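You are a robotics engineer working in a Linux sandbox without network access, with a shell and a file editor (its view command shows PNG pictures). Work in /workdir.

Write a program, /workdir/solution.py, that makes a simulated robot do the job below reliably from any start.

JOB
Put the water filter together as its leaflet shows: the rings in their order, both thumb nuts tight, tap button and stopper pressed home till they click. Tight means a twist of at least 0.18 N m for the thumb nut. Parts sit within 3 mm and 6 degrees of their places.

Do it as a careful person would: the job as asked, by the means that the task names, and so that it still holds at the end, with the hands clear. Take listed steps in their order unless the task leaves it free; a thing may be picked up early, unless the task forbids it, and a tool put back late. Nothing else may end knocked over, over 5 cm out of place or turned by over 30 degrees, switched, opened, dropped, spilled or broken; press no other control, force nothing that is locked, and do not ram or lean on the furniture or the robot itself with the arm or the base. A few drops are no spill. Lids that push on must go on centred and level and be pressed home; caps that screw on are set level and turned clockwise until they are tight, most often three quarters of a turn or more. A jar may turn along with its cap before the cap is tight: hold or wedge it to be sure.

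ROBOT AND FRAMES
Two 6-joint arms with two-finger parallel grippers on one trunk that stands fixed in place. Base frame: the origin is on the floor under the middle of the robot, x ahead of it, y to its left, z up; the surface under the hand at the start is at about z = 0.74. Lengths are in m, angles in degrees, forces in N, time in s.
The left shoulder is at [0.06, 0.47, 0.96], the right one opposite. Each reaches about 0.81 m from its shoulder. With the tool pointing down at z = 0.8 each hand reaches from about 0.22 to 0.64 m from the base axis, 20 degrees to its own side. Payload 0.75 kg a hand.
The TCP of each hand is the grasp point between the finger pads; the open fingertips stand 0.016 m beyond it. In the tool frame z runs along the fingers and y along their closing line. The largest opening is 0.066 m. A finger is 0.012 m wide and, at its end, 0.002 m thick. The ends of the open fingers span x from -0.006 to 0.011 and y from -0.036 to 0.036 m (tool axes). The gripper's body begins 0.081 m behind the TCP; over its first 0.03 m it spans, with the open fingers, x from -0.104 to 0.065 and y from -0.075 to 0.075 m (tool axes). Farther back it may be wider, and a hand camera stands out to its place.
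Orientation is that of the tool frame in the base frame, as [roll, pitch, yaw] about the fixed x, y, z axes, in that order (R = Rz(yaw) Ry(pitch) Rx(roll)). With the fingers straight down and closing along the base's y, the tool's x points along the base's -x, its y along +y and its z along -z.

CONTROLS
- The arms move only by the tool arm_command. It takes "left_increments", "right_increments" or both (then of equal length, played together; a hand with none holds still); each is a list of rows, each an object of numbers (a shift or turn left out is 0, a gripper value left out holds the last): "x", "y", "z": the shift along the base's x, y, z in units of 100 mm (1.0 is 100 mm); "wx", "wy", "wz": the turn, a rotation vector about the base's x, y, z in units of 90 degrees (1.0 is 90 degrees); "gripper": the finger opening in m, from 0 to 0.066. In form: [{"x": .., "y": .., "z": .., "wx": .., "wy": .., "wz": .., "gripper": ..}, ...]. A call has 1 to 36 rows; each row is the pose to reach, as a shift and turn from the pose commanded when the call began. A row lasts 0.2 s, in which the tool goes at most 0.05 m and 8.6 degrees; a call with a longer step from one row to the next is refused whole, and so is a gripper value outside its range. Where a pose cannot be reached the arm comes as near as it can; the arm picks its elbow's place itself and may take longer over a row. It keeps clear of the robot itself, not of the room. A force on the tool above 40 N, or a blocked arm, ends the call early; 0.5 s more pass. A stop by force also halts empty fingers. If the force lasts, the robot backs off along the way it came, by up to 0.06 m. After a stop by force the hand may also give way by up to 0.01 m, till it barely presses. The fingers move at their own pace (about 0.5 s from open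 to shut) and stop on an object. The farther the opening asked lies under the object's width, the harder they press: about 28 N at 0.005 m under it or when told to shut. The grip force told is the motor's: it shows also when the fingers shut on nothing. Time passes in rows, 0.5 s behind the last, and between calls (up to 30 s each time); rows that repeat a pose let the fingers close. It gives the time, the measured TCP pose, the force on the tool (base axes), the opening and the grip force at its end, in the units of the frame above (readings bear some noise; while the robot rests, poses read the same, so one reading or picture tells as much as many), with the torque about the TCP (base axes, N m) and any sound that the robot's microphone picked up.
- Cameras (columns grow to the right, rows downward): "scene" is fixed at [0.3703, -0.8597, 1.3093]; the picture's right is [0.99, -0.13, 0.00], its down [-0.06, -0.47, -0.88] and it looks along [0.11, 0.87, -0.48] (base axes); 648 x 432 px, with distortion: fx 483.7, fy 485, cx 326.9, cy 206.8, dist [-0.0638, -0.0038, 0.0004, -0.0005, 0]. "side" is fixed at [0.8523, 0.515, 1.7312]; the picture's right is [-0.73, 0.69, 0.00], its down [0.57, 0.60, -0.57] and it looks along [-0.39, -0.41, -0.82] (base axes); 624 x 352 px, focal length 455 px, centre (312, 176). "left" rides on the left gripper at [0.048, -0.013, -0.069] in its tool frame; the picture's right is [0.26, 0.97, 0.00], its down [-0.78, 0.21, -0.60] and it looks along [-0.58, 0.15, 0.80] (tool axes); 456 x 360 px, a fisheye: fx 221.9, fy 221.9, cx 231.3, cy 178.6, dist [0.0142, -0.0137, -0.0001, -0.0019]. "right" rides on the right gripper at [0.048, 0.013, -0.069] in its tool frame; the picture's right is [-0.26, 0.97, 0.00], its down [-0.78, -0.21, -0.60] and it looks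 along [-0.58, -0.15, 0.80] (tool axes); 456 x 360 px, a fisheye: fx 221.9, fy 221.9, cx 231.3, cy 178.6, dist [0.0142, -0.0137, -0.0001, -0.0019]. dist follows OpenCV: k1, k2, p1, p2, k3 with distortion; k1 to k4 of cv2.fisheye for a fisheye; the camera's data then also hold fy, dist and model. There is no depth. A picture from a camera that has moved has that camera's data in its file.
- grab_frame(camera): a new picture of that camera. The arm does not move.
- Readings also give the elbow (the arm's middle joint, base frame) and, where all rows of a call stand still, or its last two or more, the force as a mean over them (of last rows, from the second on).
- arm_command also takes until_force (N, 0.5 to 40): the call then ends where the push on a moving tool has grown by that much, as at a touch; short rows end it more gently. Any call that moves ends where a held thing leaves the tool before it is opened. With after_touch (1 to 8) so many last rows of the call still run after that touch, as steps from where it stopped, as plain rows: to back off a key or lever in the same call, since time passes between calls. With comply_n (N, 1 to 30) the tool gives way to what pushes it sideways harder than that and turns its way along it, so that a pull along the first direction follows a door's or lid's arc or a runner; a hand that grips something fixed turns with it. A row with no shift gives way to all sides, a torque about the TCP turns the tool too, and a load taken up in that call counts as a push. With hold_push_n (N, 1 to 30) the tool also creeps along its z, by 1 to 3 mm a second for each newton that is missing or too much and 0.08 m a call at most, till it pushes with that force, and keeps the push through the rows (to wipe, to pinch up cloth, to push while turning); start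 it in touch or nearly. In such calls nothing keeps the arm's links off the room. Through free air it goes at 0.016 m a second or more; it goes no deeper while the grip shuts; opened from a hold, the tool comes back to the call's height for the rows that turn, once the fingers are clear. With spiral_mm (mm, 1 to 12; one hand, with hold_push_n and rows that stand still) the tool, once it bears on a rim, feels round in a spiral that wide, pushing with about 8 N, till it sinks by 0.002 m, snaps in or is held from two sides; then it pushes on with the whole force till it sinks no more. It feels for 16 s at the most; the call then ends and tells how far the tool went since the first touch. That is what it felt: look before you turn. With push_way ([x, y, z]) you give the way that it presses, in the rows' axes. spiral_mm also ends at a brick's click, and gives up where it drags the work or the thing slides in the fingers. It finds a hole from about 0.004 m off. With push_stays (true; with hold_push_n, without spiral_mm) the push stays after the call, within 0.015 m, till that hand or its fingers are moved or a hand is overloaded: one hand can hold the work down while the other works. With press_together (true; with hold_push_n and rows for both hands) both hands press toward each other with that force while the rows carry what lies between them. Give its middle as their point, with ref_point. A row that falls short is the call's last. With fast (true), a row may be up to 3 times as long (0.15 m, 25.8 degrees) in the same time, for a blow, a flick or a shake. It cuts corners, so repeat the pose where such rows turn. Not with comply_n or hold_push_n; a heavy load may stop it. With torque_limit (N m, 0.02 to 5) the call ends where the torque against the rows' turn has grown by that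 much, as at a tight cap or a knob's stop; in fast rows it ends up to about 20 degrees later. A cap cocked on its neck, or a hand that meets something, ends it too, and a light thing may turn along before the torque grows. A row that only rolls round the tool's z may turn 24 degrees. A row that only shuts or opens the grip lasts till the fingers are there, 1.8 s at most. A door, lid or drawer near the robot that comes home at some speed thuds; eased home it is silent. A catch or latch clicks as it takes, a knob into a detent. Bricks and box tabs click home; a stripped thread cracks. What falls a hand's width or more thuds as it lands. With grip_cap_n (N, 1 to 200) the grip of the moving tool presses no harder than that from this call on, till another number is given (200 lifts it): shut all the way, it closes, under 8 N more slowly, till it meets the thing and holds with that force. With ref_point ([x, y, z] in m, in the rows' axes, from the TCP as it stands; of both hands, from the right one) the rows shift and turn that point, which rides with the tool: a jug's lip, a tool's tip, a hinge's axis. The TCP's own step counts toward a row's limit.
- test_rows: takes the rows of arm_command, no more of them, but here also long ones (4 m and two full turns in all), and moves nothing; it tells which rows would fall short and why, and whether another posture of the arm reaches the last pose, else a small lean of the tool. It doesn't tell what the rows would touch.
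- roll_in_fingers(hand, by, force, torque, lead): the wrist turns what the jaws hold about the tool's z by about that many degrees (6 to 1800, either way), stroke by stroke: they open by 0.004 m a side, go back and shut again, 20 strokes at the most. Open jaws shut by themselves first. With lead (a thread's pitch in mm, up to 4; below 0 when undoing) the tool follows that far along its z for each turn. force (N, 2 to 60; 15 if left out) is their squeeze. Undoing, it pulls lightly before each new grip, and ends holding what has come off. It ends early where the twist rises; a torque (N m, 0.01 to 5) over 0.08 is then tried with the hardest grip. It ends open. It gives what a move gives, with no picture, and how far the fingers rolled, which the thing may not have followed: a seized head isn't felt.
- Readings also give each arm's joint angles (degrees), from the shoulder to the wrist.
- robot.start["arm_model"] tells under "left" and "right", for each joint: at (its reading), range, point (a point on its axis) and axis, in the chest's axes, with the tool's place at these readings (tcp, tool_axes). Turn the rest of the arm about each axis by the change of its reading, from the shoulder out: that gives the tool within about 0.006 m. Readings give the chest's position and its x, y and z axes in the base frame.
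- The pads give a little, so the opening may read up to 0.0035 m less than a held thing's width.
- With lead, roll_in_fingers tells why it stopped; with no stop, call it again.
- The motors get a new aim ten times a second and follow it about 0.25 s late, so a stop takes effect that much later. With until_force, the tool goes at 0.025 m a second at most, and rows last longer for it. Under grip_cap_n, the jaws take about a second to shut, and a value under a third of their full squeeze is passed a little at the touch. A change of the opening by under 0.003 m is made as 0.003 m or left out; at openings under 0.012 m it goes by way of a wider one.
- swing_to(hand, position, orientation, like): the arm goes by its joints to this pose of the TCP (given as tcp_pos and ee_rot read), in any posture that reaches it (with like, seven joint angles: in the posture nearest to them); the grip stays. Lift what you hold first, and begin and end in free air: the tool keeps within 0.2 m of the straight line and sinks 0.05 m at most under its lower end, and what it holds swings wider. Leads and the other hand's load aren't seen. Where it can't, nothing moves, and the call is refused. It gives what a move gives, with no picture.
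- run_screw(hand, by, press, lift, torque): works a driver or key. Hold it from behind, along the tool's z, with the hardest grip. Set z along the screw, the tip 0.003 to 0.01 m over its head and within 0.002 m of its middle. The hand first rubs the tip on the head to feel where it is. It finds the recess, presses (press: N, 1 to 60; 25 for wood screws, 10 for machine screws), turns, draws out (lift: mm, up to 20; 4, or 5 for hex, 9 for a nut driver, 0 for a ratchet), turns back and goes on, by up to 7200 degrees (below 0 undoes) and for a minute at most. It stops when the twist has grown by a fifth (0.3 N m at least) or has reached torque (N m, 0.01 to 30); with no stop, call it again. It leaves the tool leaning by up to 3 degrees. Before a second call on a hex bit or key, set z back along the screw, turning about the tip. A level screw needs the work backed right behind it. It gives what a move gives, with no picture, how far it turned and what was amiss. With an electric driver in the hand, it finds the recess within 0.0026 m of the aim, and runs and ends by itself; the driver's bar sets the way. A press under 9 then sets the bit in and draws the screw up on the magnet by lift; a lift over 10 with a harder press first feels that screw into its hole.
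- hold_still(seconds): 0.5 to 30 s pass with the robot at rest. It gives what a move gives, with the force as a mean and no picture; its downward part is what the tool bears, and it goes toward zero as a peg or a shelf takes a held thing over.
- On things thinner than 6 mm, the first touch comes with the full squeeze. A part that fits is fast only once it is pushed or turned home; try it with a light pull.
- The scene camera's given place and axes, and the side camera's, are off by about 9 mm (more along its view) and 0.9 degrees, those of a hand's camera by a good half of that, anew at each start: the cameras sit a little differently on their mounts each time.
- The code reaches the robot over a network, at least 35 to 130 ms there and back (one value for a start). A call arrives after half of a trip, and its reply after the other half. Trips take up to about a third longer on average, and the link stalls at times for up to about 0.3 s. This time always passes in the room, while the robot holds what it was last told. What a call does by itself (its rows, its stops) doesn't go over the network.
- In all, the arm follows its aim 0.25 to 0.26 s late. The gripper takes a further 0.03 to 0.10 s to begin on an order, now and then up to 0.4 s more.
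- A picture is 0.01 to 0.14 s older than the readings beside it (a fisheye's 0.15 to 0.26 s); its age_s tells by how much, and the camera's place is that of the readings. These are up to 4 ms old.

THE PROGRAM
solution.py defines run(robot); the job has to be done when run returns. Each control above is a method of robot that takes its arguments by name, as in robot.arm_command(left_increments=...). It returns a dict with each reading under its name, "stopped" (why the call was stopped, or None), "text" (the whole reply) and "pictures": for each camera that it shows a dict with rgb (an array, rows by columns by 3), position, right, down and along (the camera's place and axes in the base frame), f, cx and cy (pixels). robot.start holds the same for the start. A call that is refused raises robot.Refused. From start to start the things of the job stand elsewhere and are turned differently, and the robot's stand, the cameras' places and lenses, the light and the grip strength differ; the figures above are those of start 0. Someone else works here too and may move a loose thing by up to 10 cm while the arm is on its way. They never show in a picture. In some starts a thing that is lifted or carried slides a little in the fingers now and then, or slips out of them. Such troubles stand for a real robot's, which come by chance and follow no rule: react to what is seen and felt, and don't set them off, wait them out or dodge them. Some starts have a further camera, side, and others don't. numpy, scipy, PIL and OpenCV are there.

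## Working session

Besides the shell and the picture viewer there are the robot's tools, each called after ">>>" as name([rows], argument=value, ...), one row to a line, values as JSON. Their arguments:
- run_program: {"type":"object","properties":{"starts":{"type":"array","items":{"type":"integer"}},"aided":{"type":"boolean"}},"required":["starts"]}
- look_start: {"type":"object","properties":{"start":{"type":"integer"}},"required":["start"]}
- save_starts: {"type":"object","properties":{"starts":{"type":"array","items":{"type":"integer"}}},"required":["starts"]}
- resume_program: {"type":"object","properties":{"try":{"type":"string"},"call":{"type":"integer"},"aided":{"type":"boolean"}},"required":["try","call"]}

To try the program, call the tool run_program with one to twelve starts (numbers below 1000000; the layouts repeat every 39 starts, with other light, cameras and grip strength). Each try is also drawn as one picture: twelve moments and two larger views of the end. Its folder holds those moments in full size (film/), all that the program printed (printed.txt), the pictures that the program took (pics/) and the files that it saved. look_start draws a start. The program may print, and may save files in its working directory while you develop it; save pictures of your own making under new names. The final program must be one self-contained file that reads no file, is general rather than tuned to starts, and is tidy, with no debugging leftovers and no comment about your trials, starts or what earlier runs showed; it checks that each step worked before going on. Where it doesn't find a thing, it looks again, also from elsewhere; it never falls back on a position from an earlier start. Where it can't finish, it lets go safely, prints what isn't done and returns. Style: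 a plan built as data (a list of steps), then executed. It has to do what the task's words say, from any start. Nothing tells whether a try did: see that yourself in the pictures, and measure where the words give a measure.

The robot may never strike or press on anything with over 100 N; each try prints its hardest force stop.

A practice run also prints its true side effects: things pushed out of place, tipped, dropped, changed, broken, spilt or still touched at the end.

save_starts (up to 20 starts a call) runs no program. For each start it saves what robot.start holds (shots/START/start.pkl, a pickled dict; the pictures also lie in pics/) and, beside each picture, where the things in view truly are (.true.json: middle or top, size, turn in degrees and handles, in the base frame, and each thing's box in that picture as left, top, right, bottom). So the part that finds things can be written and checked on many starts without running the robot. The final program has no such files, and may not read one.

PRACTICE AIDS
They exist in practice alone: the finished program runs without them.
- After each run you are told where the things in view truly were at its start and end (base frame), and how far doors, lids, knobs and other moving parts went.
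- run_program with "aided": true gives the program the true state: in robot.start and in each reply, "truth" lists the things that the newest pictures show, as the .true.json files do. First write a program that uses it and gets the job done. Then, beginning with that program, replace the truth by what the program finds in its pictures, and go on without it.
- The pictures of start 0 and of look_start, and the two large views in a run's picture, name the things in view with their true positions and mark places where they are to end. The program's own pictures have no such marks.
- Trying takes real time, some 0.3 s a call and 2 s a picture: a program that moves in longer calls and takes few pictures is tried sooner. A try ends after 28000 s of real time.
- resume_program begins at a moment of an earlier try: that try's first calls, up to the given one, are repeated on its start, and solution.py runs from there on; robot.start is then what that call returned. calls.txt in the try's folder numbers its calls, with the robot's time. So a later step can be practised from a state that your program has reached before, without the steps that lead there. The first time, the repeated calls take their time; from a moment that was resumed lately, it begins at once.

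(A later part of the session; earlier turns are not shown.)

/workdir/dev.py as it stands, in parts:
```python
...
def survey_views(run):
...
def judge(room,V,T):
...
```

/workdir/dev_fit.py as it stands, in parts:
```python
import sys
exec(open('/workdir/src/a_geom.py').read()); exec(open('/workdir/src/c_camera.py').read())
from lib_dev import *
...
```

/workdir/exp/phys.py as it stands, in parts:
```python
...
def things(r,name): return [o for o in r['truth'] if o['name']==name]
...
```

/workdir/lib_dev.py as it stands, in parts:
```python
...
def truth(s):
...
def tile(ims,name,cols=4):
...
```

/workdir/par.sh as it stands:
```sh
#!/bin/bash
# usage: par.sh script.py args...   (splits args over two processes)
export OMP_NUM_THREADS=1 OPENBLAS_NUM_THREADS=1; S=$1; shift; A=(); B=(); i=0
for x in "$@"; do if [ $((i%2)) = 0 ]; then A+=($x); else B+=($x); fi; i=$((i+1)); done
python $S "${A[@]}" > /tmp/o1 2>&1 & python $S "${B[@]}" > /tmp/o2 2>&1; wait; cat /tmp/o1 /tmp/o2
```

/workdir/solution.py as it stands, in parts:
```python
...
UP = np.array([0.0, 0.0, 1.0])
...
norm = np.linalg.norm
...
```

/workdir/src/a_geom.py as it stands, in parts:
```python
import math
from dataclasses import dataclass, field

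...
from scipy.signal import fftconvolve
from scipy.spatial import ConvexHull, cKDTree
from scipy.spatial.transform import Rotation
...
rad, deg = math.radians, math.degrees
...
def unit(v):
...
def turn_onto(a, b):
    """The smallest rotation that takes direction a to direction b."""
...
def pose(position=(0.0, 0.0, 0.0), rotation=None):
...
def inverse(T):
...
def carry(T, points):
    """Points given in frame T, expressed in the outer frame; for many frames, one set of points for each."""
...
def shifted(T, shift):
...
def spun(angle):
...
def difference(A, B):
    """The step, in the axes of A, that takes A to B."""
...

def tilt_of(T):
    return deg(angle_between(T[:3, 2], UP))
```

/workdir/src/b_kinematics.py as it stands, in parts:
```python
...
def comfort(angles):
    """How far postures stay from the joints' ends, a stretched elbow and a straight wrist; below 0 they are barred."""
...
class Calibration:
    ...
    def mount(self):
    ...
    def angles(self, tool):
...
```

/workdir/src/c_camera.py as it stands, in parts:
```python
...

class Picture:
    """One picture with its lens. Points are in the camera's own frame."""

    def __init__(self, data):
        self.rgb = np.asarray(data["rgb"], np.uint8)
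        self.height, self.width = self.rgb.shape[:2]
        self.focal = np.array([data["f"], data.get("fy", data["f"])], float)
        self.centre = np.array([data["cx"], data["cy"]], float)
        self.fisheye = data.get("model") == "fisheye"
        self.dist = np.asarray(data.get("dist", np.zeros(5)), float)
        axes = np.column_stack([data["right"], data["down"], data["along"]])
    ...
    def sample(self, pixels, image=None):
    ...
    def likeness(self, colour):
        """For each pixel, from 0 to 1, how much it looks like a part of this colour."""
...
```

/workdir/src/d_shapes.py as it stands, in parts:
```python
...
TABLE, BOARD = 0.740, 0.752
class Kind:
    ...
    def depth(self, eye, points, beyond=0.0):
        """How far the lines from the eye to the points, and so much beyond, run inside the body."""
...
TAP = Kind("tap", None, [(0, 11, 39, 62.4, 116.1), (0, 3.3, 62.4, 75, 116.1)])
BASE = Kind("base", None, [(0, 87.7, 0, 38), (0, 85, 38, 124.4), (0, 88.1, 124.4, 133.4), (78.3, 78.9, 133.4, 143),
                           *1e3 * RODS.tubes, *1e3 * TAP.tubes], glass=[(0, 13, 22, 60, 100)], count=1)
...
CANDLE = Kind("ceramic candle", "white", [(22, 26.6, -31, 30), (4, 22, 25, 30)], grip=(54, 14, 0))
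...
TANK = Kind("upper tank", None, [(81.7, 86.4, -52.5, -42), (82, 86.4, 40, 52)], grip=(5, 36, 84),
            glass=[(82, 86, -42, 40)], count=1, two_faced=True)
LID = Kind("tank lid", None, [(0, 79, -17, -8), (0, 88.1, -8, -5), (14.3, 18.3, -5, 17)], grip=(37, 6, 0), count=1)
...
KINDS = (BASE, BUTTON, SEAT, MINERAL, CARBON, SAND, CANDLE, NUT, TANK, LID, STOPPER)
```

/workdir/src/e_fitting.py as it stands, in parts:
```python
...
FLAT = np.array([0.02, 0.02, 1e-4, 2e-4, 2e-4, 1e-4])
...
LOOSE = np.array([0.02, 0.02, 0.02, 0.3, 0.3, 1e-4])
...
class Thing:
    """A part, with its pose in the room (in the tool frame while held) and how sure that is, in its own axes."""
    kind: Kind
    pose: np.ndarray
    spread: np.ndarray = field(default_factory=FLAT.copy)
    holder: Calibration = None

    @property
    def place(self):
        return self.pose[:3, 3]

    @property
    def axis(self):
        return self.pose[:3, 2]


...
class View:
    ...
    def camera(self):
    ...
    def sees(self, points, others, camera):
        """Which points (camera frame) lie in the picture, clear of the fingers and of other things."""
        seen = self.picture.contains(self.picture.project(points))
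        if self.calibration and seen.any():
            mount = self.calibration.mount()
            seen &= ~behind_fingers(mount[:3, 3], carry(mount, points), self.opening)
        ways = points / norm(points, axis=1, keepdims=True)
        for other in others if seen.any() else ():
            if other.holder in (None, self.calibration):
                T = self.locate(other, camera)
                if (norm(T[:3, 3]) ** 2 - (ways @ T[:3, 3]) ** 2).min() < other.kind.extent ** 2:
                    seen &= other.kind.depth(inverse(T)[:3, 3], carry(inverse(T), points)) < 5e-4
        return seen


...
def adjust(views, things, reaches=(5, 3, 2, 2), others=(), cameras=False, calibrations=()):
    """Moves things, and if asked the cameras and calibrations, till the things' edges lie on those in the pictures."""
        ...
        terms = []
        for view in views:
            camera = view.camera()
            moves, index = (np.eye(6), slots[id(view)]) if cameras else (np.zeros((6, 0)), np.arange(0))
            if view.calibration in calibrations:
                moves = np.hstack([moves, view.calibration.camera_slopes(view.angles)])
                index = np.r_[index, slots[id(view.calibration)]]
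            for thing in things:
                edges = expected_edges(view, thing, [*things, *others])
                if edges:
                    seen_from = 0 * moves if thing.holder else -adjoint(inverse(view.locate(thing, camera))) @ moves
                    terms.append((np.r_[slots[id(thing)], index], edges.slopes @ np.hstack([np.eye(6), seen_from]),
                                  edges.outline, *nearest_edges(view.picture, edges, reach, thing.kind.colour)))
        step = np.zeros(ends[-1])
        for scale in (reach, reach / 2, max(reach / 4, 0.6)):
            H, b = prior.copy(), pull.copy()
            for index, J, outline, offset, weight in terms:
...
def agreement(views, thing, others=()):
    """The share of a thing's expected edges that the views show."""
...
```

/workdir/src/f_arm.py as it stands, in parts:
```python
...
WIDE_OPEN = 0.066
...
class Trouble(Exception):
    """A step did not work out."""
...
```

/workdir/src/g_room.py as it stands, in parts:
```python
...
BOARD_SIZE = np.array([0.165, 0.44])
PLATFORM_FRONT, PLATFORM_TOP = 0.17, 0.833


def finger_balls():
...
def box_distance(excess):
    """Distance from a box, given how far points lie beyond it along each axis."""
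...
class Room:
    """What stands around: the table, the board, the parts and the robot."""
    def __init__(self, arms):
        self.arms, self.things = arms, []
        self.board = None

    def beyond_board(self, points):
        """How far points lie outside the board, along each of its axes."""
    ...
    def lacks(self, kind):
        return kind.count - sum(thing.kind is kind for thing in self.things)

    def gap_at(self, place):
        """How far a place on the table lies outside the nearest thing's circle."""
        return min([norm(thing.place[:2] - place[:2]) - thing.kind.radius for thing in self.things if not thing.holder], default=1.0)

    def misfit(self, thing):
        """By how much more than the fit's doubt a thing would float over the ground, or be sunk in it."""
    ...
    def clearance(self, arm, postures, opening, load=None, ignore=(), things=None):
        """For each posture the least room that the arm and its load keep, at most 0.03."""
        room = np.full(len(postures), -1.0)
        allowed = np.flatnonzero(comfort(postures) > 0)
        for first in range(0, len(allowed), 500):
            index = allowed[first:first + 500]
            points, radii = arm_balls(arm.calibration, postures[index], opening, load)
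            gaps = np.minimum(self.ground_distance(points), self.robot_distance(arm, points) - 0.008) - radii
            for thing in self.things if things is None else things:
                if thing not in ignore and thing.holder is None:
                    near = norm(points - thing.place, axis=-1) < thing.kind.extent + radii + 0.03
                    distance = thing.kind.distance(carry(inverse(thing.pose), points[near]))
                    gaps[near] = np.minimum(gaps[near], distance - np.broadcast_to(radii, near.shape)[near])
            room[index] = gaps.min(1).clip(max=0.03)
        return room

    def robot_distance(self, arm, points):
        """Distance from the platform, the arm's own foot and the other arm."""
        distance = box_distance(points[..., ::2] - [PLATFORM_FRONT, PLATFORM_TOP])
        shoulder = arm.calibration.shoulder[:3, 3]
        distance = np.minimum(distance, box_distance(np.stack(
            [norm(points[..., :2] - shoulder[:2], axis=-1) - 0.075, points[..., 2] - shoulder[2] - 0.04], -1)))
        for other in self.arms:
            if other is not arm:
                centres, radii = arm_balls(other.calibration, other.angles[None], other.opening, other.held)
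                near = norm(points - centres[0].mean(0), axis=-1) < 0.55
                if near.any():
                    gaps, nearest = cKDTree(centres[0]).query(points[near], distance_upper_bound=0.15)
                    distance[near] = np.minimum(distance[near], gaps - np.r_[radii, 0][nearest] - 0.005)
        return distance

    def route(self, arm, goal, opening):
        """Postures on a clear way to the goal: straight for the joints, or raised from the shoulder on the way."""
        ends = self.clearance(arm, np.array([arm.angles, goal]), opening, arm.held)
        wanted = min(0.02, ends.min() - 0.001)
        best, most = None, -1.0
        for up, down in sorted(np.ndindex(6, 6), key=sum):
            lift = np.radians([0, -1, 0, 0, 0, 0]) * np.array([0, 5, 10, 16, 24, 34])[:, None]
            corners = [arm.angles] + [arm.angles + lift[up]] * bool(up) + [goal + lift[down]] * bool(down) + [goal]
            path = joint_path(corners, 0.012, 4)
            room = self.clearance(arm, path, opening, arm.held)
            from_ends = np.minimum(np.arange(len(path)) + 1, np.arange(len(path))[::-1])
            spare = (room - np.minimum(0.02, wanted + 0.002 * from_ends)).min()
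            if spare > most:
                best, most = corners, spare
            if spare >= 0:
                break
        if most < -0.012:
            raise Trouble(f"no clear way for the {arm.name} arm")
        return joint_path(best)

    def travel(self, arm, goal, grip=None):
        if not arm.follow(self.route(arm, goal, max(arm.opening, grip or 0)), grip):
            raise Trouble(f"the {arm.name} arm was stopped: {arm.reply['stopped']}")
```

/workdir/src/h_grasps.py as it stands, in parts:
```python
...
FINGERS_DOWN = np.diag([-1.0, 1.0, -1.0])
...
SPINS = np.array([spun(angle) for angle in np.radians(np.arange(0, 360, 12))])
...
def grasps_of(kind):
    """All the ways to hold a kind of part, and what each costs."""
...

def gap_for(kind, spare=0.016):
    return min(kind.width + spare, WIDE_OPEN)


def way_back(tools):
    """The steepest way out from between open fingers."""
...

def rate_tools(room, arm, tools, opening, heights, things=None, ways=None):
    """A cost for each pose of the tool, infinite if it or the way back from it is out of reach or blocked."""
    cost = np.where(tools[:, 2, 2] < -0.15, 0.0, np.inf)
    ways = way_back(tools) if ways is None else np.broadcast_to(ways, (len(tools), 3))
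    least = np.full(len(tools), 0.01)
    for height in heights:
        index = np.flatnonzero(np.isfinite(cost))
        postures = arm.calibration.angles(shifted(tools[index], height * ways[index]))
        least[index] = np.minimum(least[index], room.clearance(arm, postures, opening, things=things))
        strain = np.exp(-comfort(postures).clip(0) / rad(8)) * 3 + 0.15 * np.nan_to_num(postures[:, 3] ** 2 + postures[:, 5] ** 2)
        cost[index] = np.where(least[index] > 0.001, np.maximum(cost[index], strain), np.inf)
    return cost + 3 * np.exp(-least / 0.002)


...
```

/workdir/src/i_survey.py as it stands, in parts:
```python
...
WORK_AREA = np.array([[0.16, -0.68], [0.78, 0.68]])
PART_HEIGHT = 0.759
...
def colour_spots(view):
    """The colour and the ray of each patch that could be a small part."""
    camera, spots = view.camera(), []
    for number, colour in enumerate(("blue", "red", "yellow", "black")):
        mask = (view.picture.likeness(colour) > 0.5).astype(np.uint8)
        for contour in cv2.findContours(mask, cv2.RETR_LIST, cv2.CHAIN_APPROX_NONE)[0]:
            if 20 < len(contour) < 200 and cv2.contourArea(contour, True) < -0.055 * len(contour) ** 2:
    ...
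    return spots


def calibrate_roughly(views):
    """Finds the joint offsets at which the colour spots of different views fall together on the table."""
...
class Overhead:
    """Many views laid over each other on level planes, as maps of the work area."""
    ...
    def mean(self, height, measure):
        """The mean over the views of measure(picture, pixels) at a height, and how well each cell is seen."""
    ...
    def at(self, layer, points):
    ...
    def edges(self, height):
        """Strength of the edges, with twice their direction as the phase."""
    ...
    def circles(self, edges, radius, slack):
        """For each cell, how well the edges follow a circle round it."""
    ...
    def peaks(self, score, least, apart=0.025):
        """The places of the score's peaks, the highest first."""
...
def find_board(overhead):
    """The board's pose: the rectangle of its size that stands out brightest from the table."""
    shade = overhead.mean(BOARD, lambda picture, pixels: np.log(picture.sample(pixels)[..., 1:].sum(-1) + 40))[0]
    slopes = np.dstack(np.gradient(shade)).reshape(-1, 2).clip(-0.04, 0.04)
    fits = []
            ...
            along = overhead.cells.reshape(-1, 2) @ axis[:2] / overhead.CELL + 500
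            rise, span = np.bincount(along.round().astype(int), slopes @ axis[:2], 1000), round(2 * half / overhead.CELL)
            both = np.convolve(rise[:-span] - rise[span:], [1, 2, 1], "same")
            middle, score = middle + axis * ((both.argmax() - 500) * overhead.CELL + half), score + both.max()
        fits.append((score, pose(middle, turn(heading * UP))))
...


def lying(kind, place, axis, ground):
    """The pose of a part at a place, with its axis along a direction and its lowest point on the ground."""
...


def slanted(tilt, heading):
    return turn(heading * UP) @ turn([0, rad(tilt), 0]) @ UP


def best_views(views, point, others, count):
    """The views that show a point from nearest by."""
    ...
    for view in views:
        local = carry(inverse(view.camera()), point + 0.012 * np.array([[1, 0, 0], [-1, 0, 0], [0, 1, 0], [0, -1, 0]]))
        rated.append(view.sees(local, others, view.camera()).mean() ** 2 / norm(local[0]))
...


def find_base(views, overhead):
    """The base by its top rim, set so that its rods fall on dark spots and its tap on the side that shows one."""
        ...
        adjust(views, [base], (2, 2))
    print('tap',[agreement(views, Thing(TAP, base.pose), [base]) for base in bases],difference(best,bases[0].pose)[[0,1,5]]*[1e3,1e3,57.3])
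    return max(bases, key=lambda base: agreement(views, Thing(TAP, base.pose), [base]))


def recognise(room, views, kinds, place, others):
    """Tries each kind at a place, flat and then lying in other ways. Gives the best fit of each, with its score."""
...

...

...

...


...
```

View /workdir/v/a.png

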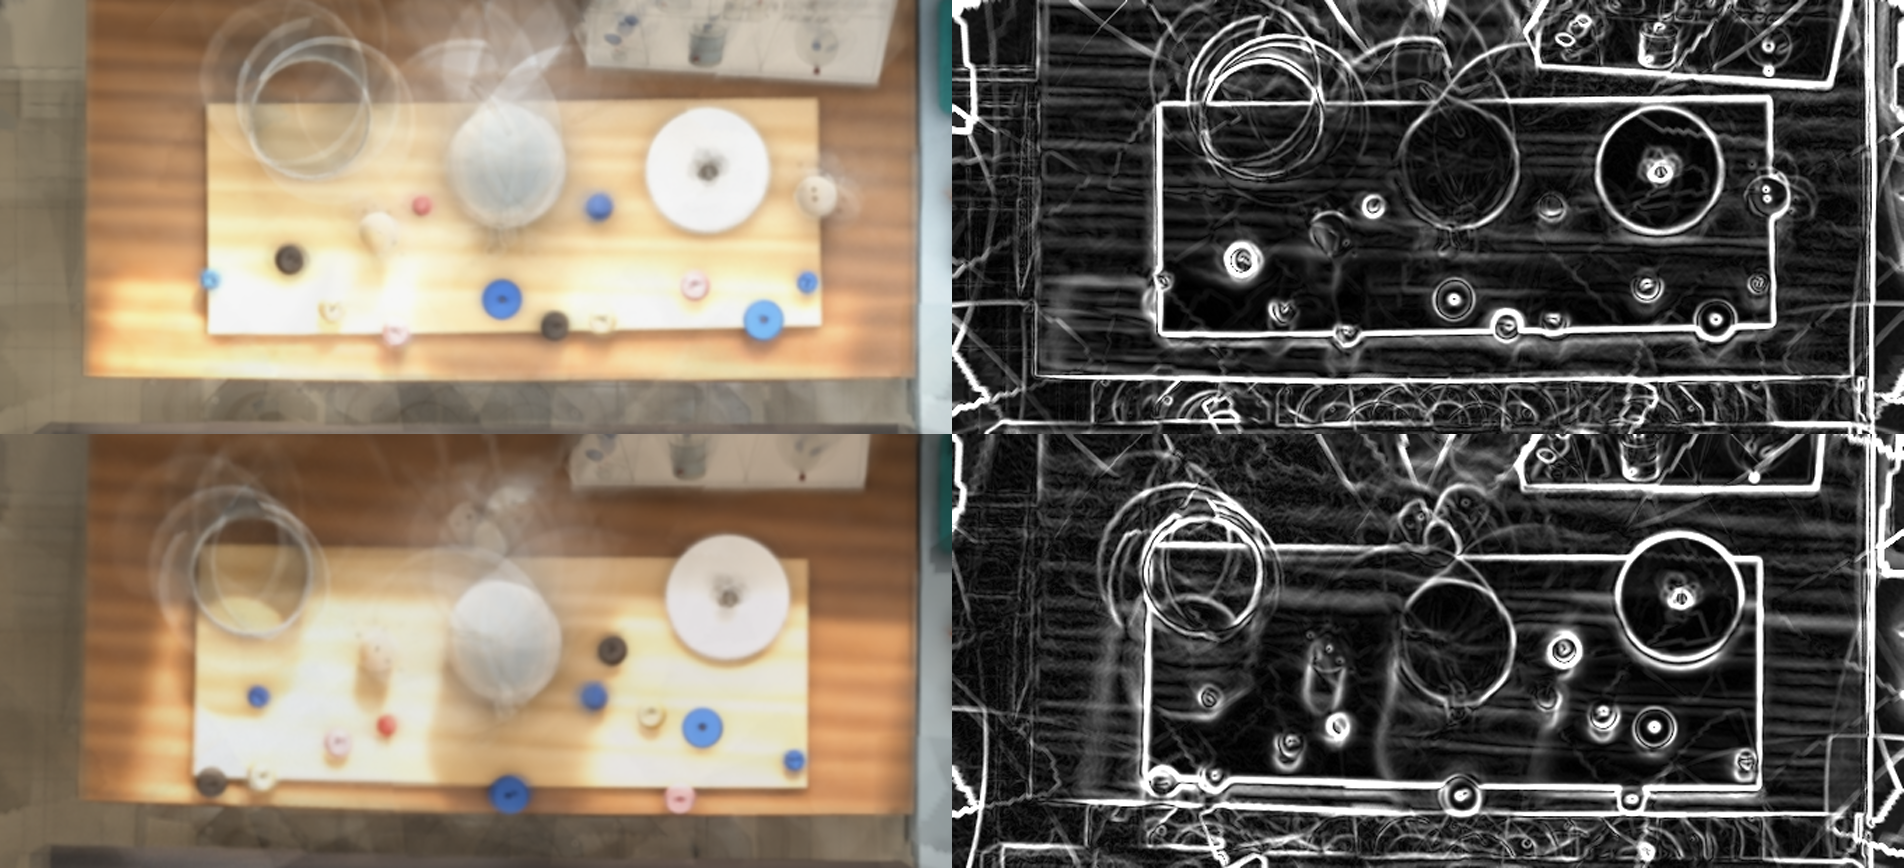

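```bash
cd /workdir && python - <<'E'
s=open('src/i_survey.py').read()
s=s.replace('''            rise, span = np.bincount(along.round().astype(int), slopes @ axis[:2], 1000), round(2 * half / overhead.CELL)
            both = np.convolve(rise[:-span] - rise[span:], [1, 2, 1], "same")
''','''            rise = np.convolve(np.bincount(along.round().astype(int), slopes @ axis[:2], 1000), [1, 2, 1], "same")
            span = round(2 * half / overhead.CELL)
            both = np.sqrt(rise[:-span].clip(0) * -rise[span:].clip(max=0))
''').replace("clip(-0.04, 0.04)","clip(-0.1, 0.1)")
s=s.replace('''    print('tap',[agreement(views, Thing(TAP, base.pose), [base]) for base in bases],difference(best,bases[0].pose)[[0,1,5]]*[1e3,1e3,57.3])\n''','')
a=s.index('def recognise(')
s=s[:a]+'''def recognise(room, views, kinds, place, thorough=True):
    """The part that fits best at a place, lying flat or in any other way, and its score."""
    views = best_views(views, np.r_[place[:2], PART_HEIGHT], room.things, 6)
    others = [other for other in room.things if norm(other.place[:2] - place[:2]) < other.kind.extent + 0.15]
    inset = -room.beyond_board(np.r_[place[:2], BOARD])[:2].max()

    def fitted(thing, reaches):
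        adjust(views, [thing], reaches, others)
        return agreement(views, thing, others) - 15 * room.misfit(thing), thing

    def best(trials):
        rough = sorted((fitted(thing, (5, 3)) for thing in trials), key=lambda fit: -fit[0])
        return max((fitted(thing, (3, 2, 2)) for _, thing in rough[:4]), key=lambda fit: fit[0])

    flat = best([Thing(kind, lying(kind, place, axis, BOARD if inset > 0 else TABLE), FLAT if thorough or inset > 0.008 else LOOSE)
                 for kind in kinds for axis in (UP, -UP)[:2 - kind.two_faced]])
    if not thorough or flat[0] > 0.68 and not -0.03 < inset < 0.004:
        return flat
    other = best([Thing(kind, lying(kind, place, slanted(tilt, heading), BOARD if inset > 0.01 else TABLE), LOOSE)
                  for kind in ([flat[1].kind] if flat[0] > 0.68 else kinds) for tilt in (25, 52, 90, 130, 160)[:5 - 2 * kind.two_faced]
                  for heading in np.radians(np.arange(0, 360, 45 if tilt < 135 else 90))])
    return other if other[0] > flat[0] + 0.03 and 5 < tilt_of(other[1].pose) < 175 or other[0] > flat[0] + 0.15 else flat


def find_large(room, views):
    """Adds the base, the tank and the lid to the room, where they are not known yet."""
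    overhead = Overhead(views, [thing for thing in room.things if thing.kind is BASE])
    if room.lacks(BASE):
        room.add(find_base(views, overhead))
    for kind, rim in ((TANK, TANK.top), (LID, -0.005)):
        if room.lacks(kind):
            score = overhead.circles(overhead.edges(BOARD - 0.002 + rim - kind.bottom), kind.radius - 0.001, 0.004)
            for place in [place for place in overhead.peaks(score, 0.15) if room.gap_at(place) > 0.03][:1]:
                thing = Thing(kind, lying(kind, place, UP, BOARD - 0.002), LOOSE)
                adjust(views, [thing], (8, 5, 3, 2, 2), room.things)
                if agreement(views, thing, room.things) > 0.35:
                    room.add(thing)


def likely_places(room, views):
    """Places where unknown small parts may lie, the likeliest first, each with the colour seen there."""
    overhead = Overhead(views, [thing for thing in room.things if thing.kind in (BASE, LID)])
    low, high = overhead.edges(BOARD + 0.015), overhead.edges(BOARD + 0.059)
    patches = np.array([overhead.patches(colour, PART_HEIGHT, 0.016) for colour in TINTS])
    coloured = patches.max(0) + 0.7 * (overhead.circles(low, 0.02, 0.002) + overhead.circles(low, 0.0055, 0.0015))
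    white = overhead.patches("white", BOARD + 0.027, 0.026) + maximum_filter(
        overhead.circles(high, 0.0266, 0.002) + overhead.circles(high, 0.004, 0.002), 3)
    return ([(place, TINTS[np.argmax([overhead.at(layer, place[None]) for layer in patches])]) for place in overhead.peaks(coloured, 0.3)]
            + [(place, "white") for place in overhead.peaks(white, 0.4)])


def find_small(room, views, thorough=True):
    """Adds the small parts that the views show and that are not known yet. Gives the places that stay in doubt."""
    doubtful = []
    for place, colour in likely_places(room, views):
        kinds = [kind for kind in KINDS if kind.colour == colour and room.lacks(kind)]
        if kinds and room.gap_at(place) > 0.004 and sum(each == colour for _, each, _ in doubtful) < 4:
            score, thing = recognise(room, views, kinds, place, thorough)
            if DEBUG: DEBUG(colour,place,score,thing)
            if score > (0.5 if thorough else 0.4):
                room.add(thing)
            else:
                doubtful.append((score, colour, thing))
    return [thing for _, _, thing in sorted(doubtful, key=lambda fit: -fit[0]) if room.lacks(thing.kind)]


def take_stock(room, views):
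    """Calibrates the arms on the views of a survey, and finds the board and the things."""
    calibrations = [arm.calibration for arm in room.arms]
    calibrate_roughly(views)
    for thorough in (False, True):
        room.things, room.board = [], find_board(Overhead(views))
        find_large(room, views)
        doubtful = find_small(room, views, thorough)
        marks = [thing for thing in room.things if thorough or thing.kind not in (BASE, CANDLE)]
        adjust(views, marks, (2, 2, 2) if thorough else (4, 3, 3, 2, 2), room.things, True, calibrations)
    return doubtful
DEBUG=None
'''
open('src/i_survey.py','w').write(s)
s=open('src/c_camera.py').read()
s=s.replace('''

class Picture''','''TINTS = ("blue", "red", "yellow", "black")


class Picture''',1).replace("}\nTINTS","}\nTINTS")
open('src/c_camera.py','w').write(s)
s=open('src/i_survey.py').read().replace('enumerate(("blue", "red", "yellow", "black"))','enumerate(TINTS)'); open('src/i_survey.py','w').write(s)
s=open('src/g_room.py').read()
s=s.replace('''        return kind.count - sum(thing.kind is kind for thing in self.things)
''','''        return kind.count - sum(thing.kind is kind and not thing.lost for thing in self.things)

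    def add(self, thing):
        """Takes a thing that was found into the room, in the place of the nearest lost one of its kind."""
        lost = [each for each in self.things if each.kind is thing.kind and each.lost]
        if lost:
            self.things.remove(min(lost, key=lambda each: norm(each.place - thing.place)))
        self.things.append(thing)
''').replace("for thing in self.things if not thing.holder], default","for thing in self.things if not thing.holder and not thing.lost], default")
open('src/g_room.py','w').write(s)
s=open('src/e_fitting.py').read()
s=s.replace("    holder: Calibration = None\n","    holder: Calibration = None\n    lost: bool = False\n")
s=s.replace("[*things, *others])","dict.fromkeys([*things, *others]))").replace("if other.holder in (None, self.calibration):","if other.holder in (None, self.calibration) and not other.lost:")
open('src/e_fitting.py','w').write(s)
E
cat > t3.py <<'E'
from dev import *
import dev, types
for s in sys.argv[1:]:
    V,cals,log=survey_views(glob.glob(f'runs/03[0-3]_start{s}')[0]); t0=time.time(); T=truth(int(s)%39); room=Room([types.SimpleNamespace(calibration=c) for c in cals.values()])
    def dbg(col,p,sc,t):
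        o=min(T,key=lambda o:norm(np.array(o['centre'][:2])-p)); d=norm(np.array(o['centre'][:2])-p)
        open(f'/tmp/seeds{s}','a').write(f"{s} {col} {p} true {o['name'][:8] if d<0.025 else '-'} {o['tilt'] if d<0.025 else ''} : {t.kind.name[:4]} {sc:.2f} t{tilt_of(t.pose):.0f}\n")
    dev.DEBUG=dbg; open(f'/tmp/seeds{s}','w')
    D=take_stock(room,V)
    print(s,judge(room,V,T),'board',difference(room.things[0].pose@spun(math.pi),room.board)[[0,1,5]]*[1e3,1e3,57.3],[(t.kind.name,t.place) for t in D],f'{time.time()-t0:.0f}s',flush=True)
E
./par.sh t3.py 24 20 32 17 28 13 6 35 10 22 26 11
```

```text
24 G[0.  0.  0.1][ 3.3  0.6 -0.2] worst 1.4 | base [-0.4  0.1 -0.1 -0.5] | btn[ 0.65 -0.06  0.75] 0 a0.62 board [-40.14   0.32   0.1 ] [] 32s
32 G[ 0.   0.1 -0.3][-5.2 -0.2 -0.1] worst 2.7 | base [-0.5  0.3 -0.3 -0.4] | upper  e2.7 tilt 0/0 a0.64 | rubber e0.8 tilt 16/22 a0.75 | btn[0.54 0.19 0.76] 0 a0.77 | LACKS sand ring | LACKS ceramic candle board [-39.62   1.44   0.27] [('sand ring', array([0.37, 0.36, 0.76])), ('ceramic candle', array([ 0.37, -0.11,  0.78])), ('ceramic candle', array([ 0.72, -0.29,  0.78])), ('ceramic candle', array([ 0.56, -0.64,  0.78])), ('ceramic candle', array([ 0.45, -0.56,  0.77]))] 33s
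28 G[0.1 0.1 0.8][ 2.2  7.6 -0.2] worst 2.3 | base [-0.5 -0.7 -0.5  0.3] | rubber e2.3 tilt 13/23 a0.66 | btn[0.44 0.35 0.76] 0 a0.78 board [-40.42   0.75  -0.18] [] 36s
6 G[ 0.   0.  -0.3][-2.   0.4 -0.2] worst 2.2 | base [ 0.2 -0.5 -0.4 -0.5] | btn[0.49 0.05 0.76] 7 a0.69 board [-39.95   0.12   0.15] [] 34s
10 G[ 0.   0.  -0.9][-0.1 -5.4 -0.2] worst 2.5 | base [-0.  -0.3 -0.2  0.2] | upper  e2.5 tilt 7/7 a0.71 | btn[0.25 0.27 0.76] 0 a0.73 board [-40.03   0.57  -0.14] [] 28s
26 G[-0.   0.1  0.1][-1.6 -0.7 -0.1] worst 2.2 | base [-0.7 -0.8 -0.6  0.5] | rubber e1.6 tilt 10/20 a0.69 | thumb  e2.2 tilt 0/180 a0.71 | btn[0.45 0.33 0.76] 0 a0.79 board [-40.82  -0.29   0.12] [] 33s
20 G[0.  0.1 0. ][-0.8  2.2 -0.2] worst 1.5 | base [ 0.5  0.1 -0.4  0.1] | minera e0.5 tilt 0/0 a0.53 | btn[0.49 0.08 0.76] 0 a0.74 | sand r e0.5 tilt 0/0 a0.53 | cerami e0.5 tilt 0/0 a0.55 | LACKS sand ring board [-71.29 -11.52  -0.34] [('sand ring', array([0.34, 0.21, 0.76])), ('sand ring', array([0.26, 0.51, 0.75]))] 32s
17 G[0.  0.  0.4][-4.3  0.4 -0.2] worst 2.2 | base [ 0.  -0.7 -0.4  0.1] | rubber e0.3 tilt 12/18 a0.76 | minera e0.1 tilt 0/0 a0.53 | btn[0.36 0.13 0.76] 0 a0.68 | cerami e0.6 tilt 0/0 a0.54 board [-39.4   -0.73  -0.18] [] 31s
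13 G[0.  0.  0.1][ 0.5  1.8 -0.1] worst 1.6 | base [-0.9 -0.7 -0.7 -0. ] | filler e0.8 tilt 6/0 a0.76 | btn[ 0.57 -0.02  0.76] 7 a0.78 board [-42.2    1.3   -0.15] [] 33s
35 G[0.  0.1 0.4][-3.   4.5 -0.2] worst 5.0 | base [-0.3  0.  -0.2 -0.1] | filler e5.0 tilt 24/33 a0.65 | btn[0.26 0.27 0.76] 6 a0.69 | LACKS carbon ring board [-40.    -0.26   0.04] [('carbon ring', array([ 0.17, -0.31,  0.76])), ('carbon ring', array([ 0.17, -0.38,  0.76])), ('carbon ring', array([ 0.17, -0.59,  0.77])), ('carbon ring', array([ 0.17, -0.52,  0.75]))] 39s
22 G[ 0.   0.  -0.1][ 1.3 -0.9 -0.2] worst 2.1 | base [-0.5  0.9 -0.6  0.1] | btn[0.47 0.33 0.76] 0 a0.73 board [ 24.63  79.74 -92.04] [] 25s
11 G[ 0.  -0.   0.3][ 4.9  3.6 -0.2] worst 2.3 | base [-0.   0.2 -0.3  0.4] | btn[0.67 0.16 0.75] 87 a0.73 board [-39.78   0.52  -0.26] [] 35s
```

```bash
cd /workdir && grep -v "0\.[5-9][0-9] t" /tmp/seeds35 | cut -c1-100; python - <<'E'
s=open('src/g_room.py').read()
a=s.index('    def robot_distance'); b=s.index('    def route(')
s=s[:a]+'''    def fixture_distance(self, arm, points):
        """Distance from the robot's platform, the arm's own foot and whatever stands behind the board."""
        shoulder = arm.calibration.shoulder[:3, 3]
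        distance = np.minimum(box_distance(points[..., ::2] - [PLATFORM_FRONT, PLATFORM_TOP]), box_distance(np.stack(
            [norm(points[..., :2] - shoulder[:2], axis=-1) - 0.075, points[..., 2] - shoulder[2] - 0.04], -1))) - 0.008
        far = points[..., 0] > BACK_OF_TABLE - 0.06
        if self.backdrop is not None and far.any():
            sideways = self.backdrop.query(points[far][:, :2], distance_upper_bound=0.08)[0].clip(max=1)
            distance[far] = np.minimum(distance[far], np.hypot(sideways, (points[far][:, 2] - LEAFLET_TOP).clip(0)))
        return distance

'''+s[b:]
s=s.replace("self.robot_distance(arm, points) - 0.008)","self.fixture_distance(arm, points))")
s=s.replace("        self.board = None\n","        self.board = self.backdrop = None\n")
s=s.replace("PLATFORM_FRONT, PLATFORM_TOP = 0.17, 0.833\n","PLATFORM_FRONT, PLATFORM_TOP = 0.17, 0.833\nBACK_OF_TABLE, LEAFLET_TOP = 0.58, 0.98\n")
a=s.index('    def travel(')
s=s[:a].rstrip()+'\n\n\n'
open('src/g_room.py','w').write(s)

s=open('src/h_grasps.py').read()
a=s.index('def rate_tools(')
s=s[:a]+'''def strain(postures):
    """A cost for postures near the joints' ends or with the wrist far turned."""
    return 3 * np.exp(-comfort(postures).clip(0) / rad(8)) + 0.15 * np.nan_to_num(postures[:, 3] ** 2 + postures[:, 5] ** 2)


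@dataclass
class Stop:
    """A pose where a part lies or is to go, how far above it the way has to be clear, and what stands around."""
    pose: np.ndarray
    headroom: float
    things: list
    final: bool = False


def rate_tools(room, arm, tools, kind, stop):
    """A cost for each pose of the tool at a stop, infinite if it or the way up from it is out of reach or blocked."""
    cost = np.where(tools[:, 2, 2] < -0.3, 0.0, np.inf)
    least = np.full(len(tools), 0.01)
    things = [*stop.things, Thing(kind, stop.pose)]
    ways = np.tile(UP, (len(tools), 1)) if stop.final else way_back(tools)
    for height in (0, stop.headroom, 0.4 * stop.headroom):
        index = np.flatnonzero(np.isfinite(cost))
        postures = arm.calibration.angles(shifted(tools[index], height * ways[index]))
        least[index] = np.minimum(least[index], room.clearance(arm, postures, gap_for(kind, stop.final), things=things))
        cost[index] = np.where(least[index] > 0.0005, np.maximum(cost[index], strain(postures)), np.inf)
    return cost + 3 * np.exp(-least / 0.002)


def rate_grasps(room, arm, grasps, kind, stop):
    """For each grasp the best pose of the tool round the part's axis at a stop, and its cost."""
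    tools = (stop.pose @ SPINS)[None] @ grasps[:, None]
    cost = rate_tools(room, arm, tools.reshape(-1, 4, 4), kind, stop).reshape(tools.shape[:2])
    best = np.arange(len(grasps)), cost.argmin(1)
    return tools[best], cost[best]


def free_places(room, thing, count=5):
    """Places on the board, far apart, with room for a part and for the fingers round it."""
    places = carry(room.board, [[x, y, 0] for x in np.linspace(-0.125, 0.125, 11) for y in np.linspace(-0.4, 0.4, 33)])
    gaps = np.array([min(norm(other.place[:2] - place[:2]) - other.kind.radius * (1 + 0.5 * (other.kind is BASE))
                         for other in room.things if other is not thing) for place in places]) - thing.kind.radius
    merit = gaps.clip(max=0.045) - 0.1 * abs(places[:, 0] - 0.39) - 0.04 * abs(abs(places[:, 1]) - 0.18)
    chosen = []
    while len(chosen) < count and np.where(gaps > 0.01, merit, -1).max() > -1:
        chosen.append(places[np.where(gaps > 0.01, merit, -1).argmax()])
        gaps[norm(places - chosen[-1], axis=1) < 0.11] = 0
    return chosen


def plan_move(room, thing, goal):
    """The arm and the tool's pose for picking a part up, and the stop to take it to: the goal, or a place to regrasp it."""
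    kind, others = thing.kind, [other for other in room.things if other is not thing]
    grasps, grasp_costs = grasps_of(kind)
    stops, tools, costs = [], [], []

    def consider(stop, possible=True):
        rated = [rate_grasps(room, arm, grasps, kind, stop) for arm in room.arms]
        stops.append(stop), tools.append(np.vstack([each[0] for each in rated]))
        costs.append(np.concatenate([each[1] + grasp_costs / 2 for each in rated]))

    consider(Stop(thing.pose, 0.045, others)), consider(goal)
    sideways = [slanted(90, heading) for heading in np.radians(np.arange(0, 360, 45))]
    for axes, enough in (([], 7), ([UP], 16), (sideways * (kind.radius < 0.03), np.inf)):
        for place in free_places(room, thing) if axes else ():
            for axis in axes:
                consider(Stop(lying(kind, place, axis, BOARD), 0.045, others))
        moves = np.array(costs)[:, None] + np.array(costs)
        to_go, towards = dijkstra(np.nan_to_num(moves.min(-1) + 3, posinf=0), indices=1, return_predecessors=True)
        if to_go[0] < enough + 3:
            arm, grasp = divmod(moves[0, towards[0]].argmin(), len(grasps))
            plan_move.info=(to_go[0],towards[0],towards[towards[0]],len(stops),deg(math.atan2(grasps[grasp][0,2],-grasps[grasp][2,2])))
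            return room.arms[arm], tools[0][arm * len(grasps) + grasp], stops[towards[0]]
    raise Trouble(f"the {kind.name} cannot be brought to its place from where it lies")


# ---------------------------------------------------------------- choosing viewpoints

VIEW_POSES = np.array([pose(rotation=turn_onto(UP, slanted(lean, heading)) @ FINGERS_DOWN) @ spin for spin in SPINS[::3]
                       for lean in (0, 18, 36, 52) for heading in np.radians(np.arange(0, 360, 30 if lean else 360))])


def viewpoint(room, arm, point, distance, views=()):
    """The cost and the posture of the best look at a point, from about so far before the fingers and from a new side."""
    farther = np.repeat([1.0, 1.6, 2.6], len(VIEW_POSES))
    tools = np.tile(VIEW_POSES, (3, 1, 1))
    tools[:, :3, 3] = point - 0.012 * tools[:, :3, 0] - distance * farther[:, None] * tools[:, :3, 2]
    postures = arm.calibration.angles(tools)
    clear = room.clearance(arm, postures, WIDE_OPEN) > 0.014
    if not clear.any():
        return np.inf, None
    postures, eyes = postures[clear], (tools[clear] @ arm.calibration.mount())[:, :3, 3]
    ways = (eyes - point) / norm(eyes - point, axis=1, keepdims=True)
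    cost = (strain(postures) + 0.2 * abs(postures - arm.angles).max(1) + 3 * np.log(farther[clear])
            + ((np.arccos(ways[:, 2]) - rad(35)) / rad(25)) ** 2)
    for thing in room.things:
        for corner in carry(inverse(thing.pose), point + CORNERS) if not thing.lost and not thing.holder else ():
            if 0.003 < thing.kind.distance(corner) < 0.25 and norm(thing.place - point) > 0.01:
                cost += 2 * (thing.kind.depth(corner, carry(inverse(thing.pose), eyes)) > 0)
    for view in views:
        cost += 5 * np.exp(-(np.arccos((ways @ unit(view.camera()[:3, 3] - point)).clip(-1, 1)) / rad(40)) ** 2)
    return cost.min(), postures[cost.argmin()]


'''
s=s.replace('''def gap_for(kind, spare=0.016):
    return min(kind.width + spare, WIDE_OPEN)''','''def gap_for(kind, narrow=False):
    return min(kind.width + (0.009 if narrow else 0.016), WIDE_OPEN)''')
open('src/h_grasps.py','w').write(s)

s=open('src/i_survey.py').read()
a=s.index('def lying('); b=s.index('def best_views(')
blk=s[a:b]; s=s[:a]+s[b:]
s=s.replace("point + 0.012 * np.array([[1, 0, 0], [-1, 0, 0], [0, 1, 0], [0, -1, 0]])","point + CORNERS")
s=s.replace('''def best_views(''','''def find_backdrop(room, views):
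    """The wide pale areas behind the board, such as the leaflet, as a tree of places."""
    overhead = Overhead(views, [thing for thing in room.things if thing.kind.radius > 0.025])
    pale = overhead.mean(TABLE + 0.004, lambda picture, pixels: picture.sample(pixels, picture.likeness("white")))[0] > 0.3
    pale &= room.beyond_board(np.dstack([overhead.cells, pale]))[..., :2].max(-1) > 0.01
    for thing in room.things:
        pale &= norm(overhead.cells - thing.place[:2], axis=-1) > thing.kind.radius * (1 + 0.5 * (thing.kind is TANK))
    pale = cv2.morphologyEx(pale.astype(np.uint8), cv2.MORPH_OPEN, np.ones((14, 14))) > 0
    return cKDTree(np.vstack([overhead.cells[pale & (overhead.cells[..., 0] > BACK_OF_TABLE)], WORK_AREA[1]]))


def best_views(''')
s=s.replace("    return doubtful\nDEBUG","    room.backdrop = find_backdrop(room, views)\n    return doubtful\nDEBUG")
open('src/i_survey.py','w').write(s)
s=open('src/d_shapes.py').read().rstrip()+'\n\n\n'+blk.split('def slanted')[0]
open('src/d_shapes.py','w').write(s)
s=open('src/a_geom.py').read()
s=s.replace('def tilt_of(','def slanted'+blk.split('def slanted')[1]+'def tilt_of(').replace('HANDS =','CORNERS = 0.012 * np.array([[1, 0, 0], [-1, 0, 0], [0, 1, 0], [0, -1, 0]])\nHANDS =')
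s=s.replace("from scipy.spatial import Conv","from scipy.sparse.csgraph import dijkstra\nfrom scipy.spatial import Conv").replace("import dataclass, field","import dataclass, field, replace")
open('src/a_geom.py','w').write(s)
E
tail -5 src/d_shapes.py; head -5 src/e_fitting.py; tail -3 src/f_arm.py | cat -A | tail -3
```

```text
35 black [ 0.24 -0.46] true carbon r 32 : carb 0.41 t9
35 red [0.26 0.42] true carbon r 0 : tap  0.38 t0
35 black [ 0.17 -0.38] true -  : carb 0.16 t8
35 black [ 0.17 -0.32] true -  : carb 0.04 t14
35 black [ 0.17 -0.36] true -  : carb 0.09 t12
35 black [ 0.17 -0.46] true -  : carb -0.10 t19
35 red [0.26 0.42] true carbon r 0 : tap  0.30 t0
35 black [ 0.17 -0.38] true -  : carb 0.29 t78
35 black [ 0.17 -0.31] true -  : carb 0.31 t79
35 black [ 0.17 -0.59] true -  : carb 0.26 t71
35 black [ 0.17 -0.52] true -  : carb 0.15 t0
    """The pose of a part at a place, with its axis along a direction and its lowest point on the ground."""
    rotation = turn_onto(UP, axis)
    return pose([*place[:2], ground - (kind.rims[:, :3] @ rotation[2]).min()], rotation)


# ---------------------------------------------------------------- fitting shapes to pictures

FLAT = np.array([0.02, 0.02, 1e-4, 2e-4, 2e-4, 1e-4])
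STANDING = np.array([0.02, 0.02, 1e-4, 1e-4, 1e-4, 0.1])
LOOSE = np.array([0.02, 0.02, 0.02, 0.3, 0.3, 1e-4])
        return View(picture, self.calibration, self.angles, self.opening)$
$
$
```

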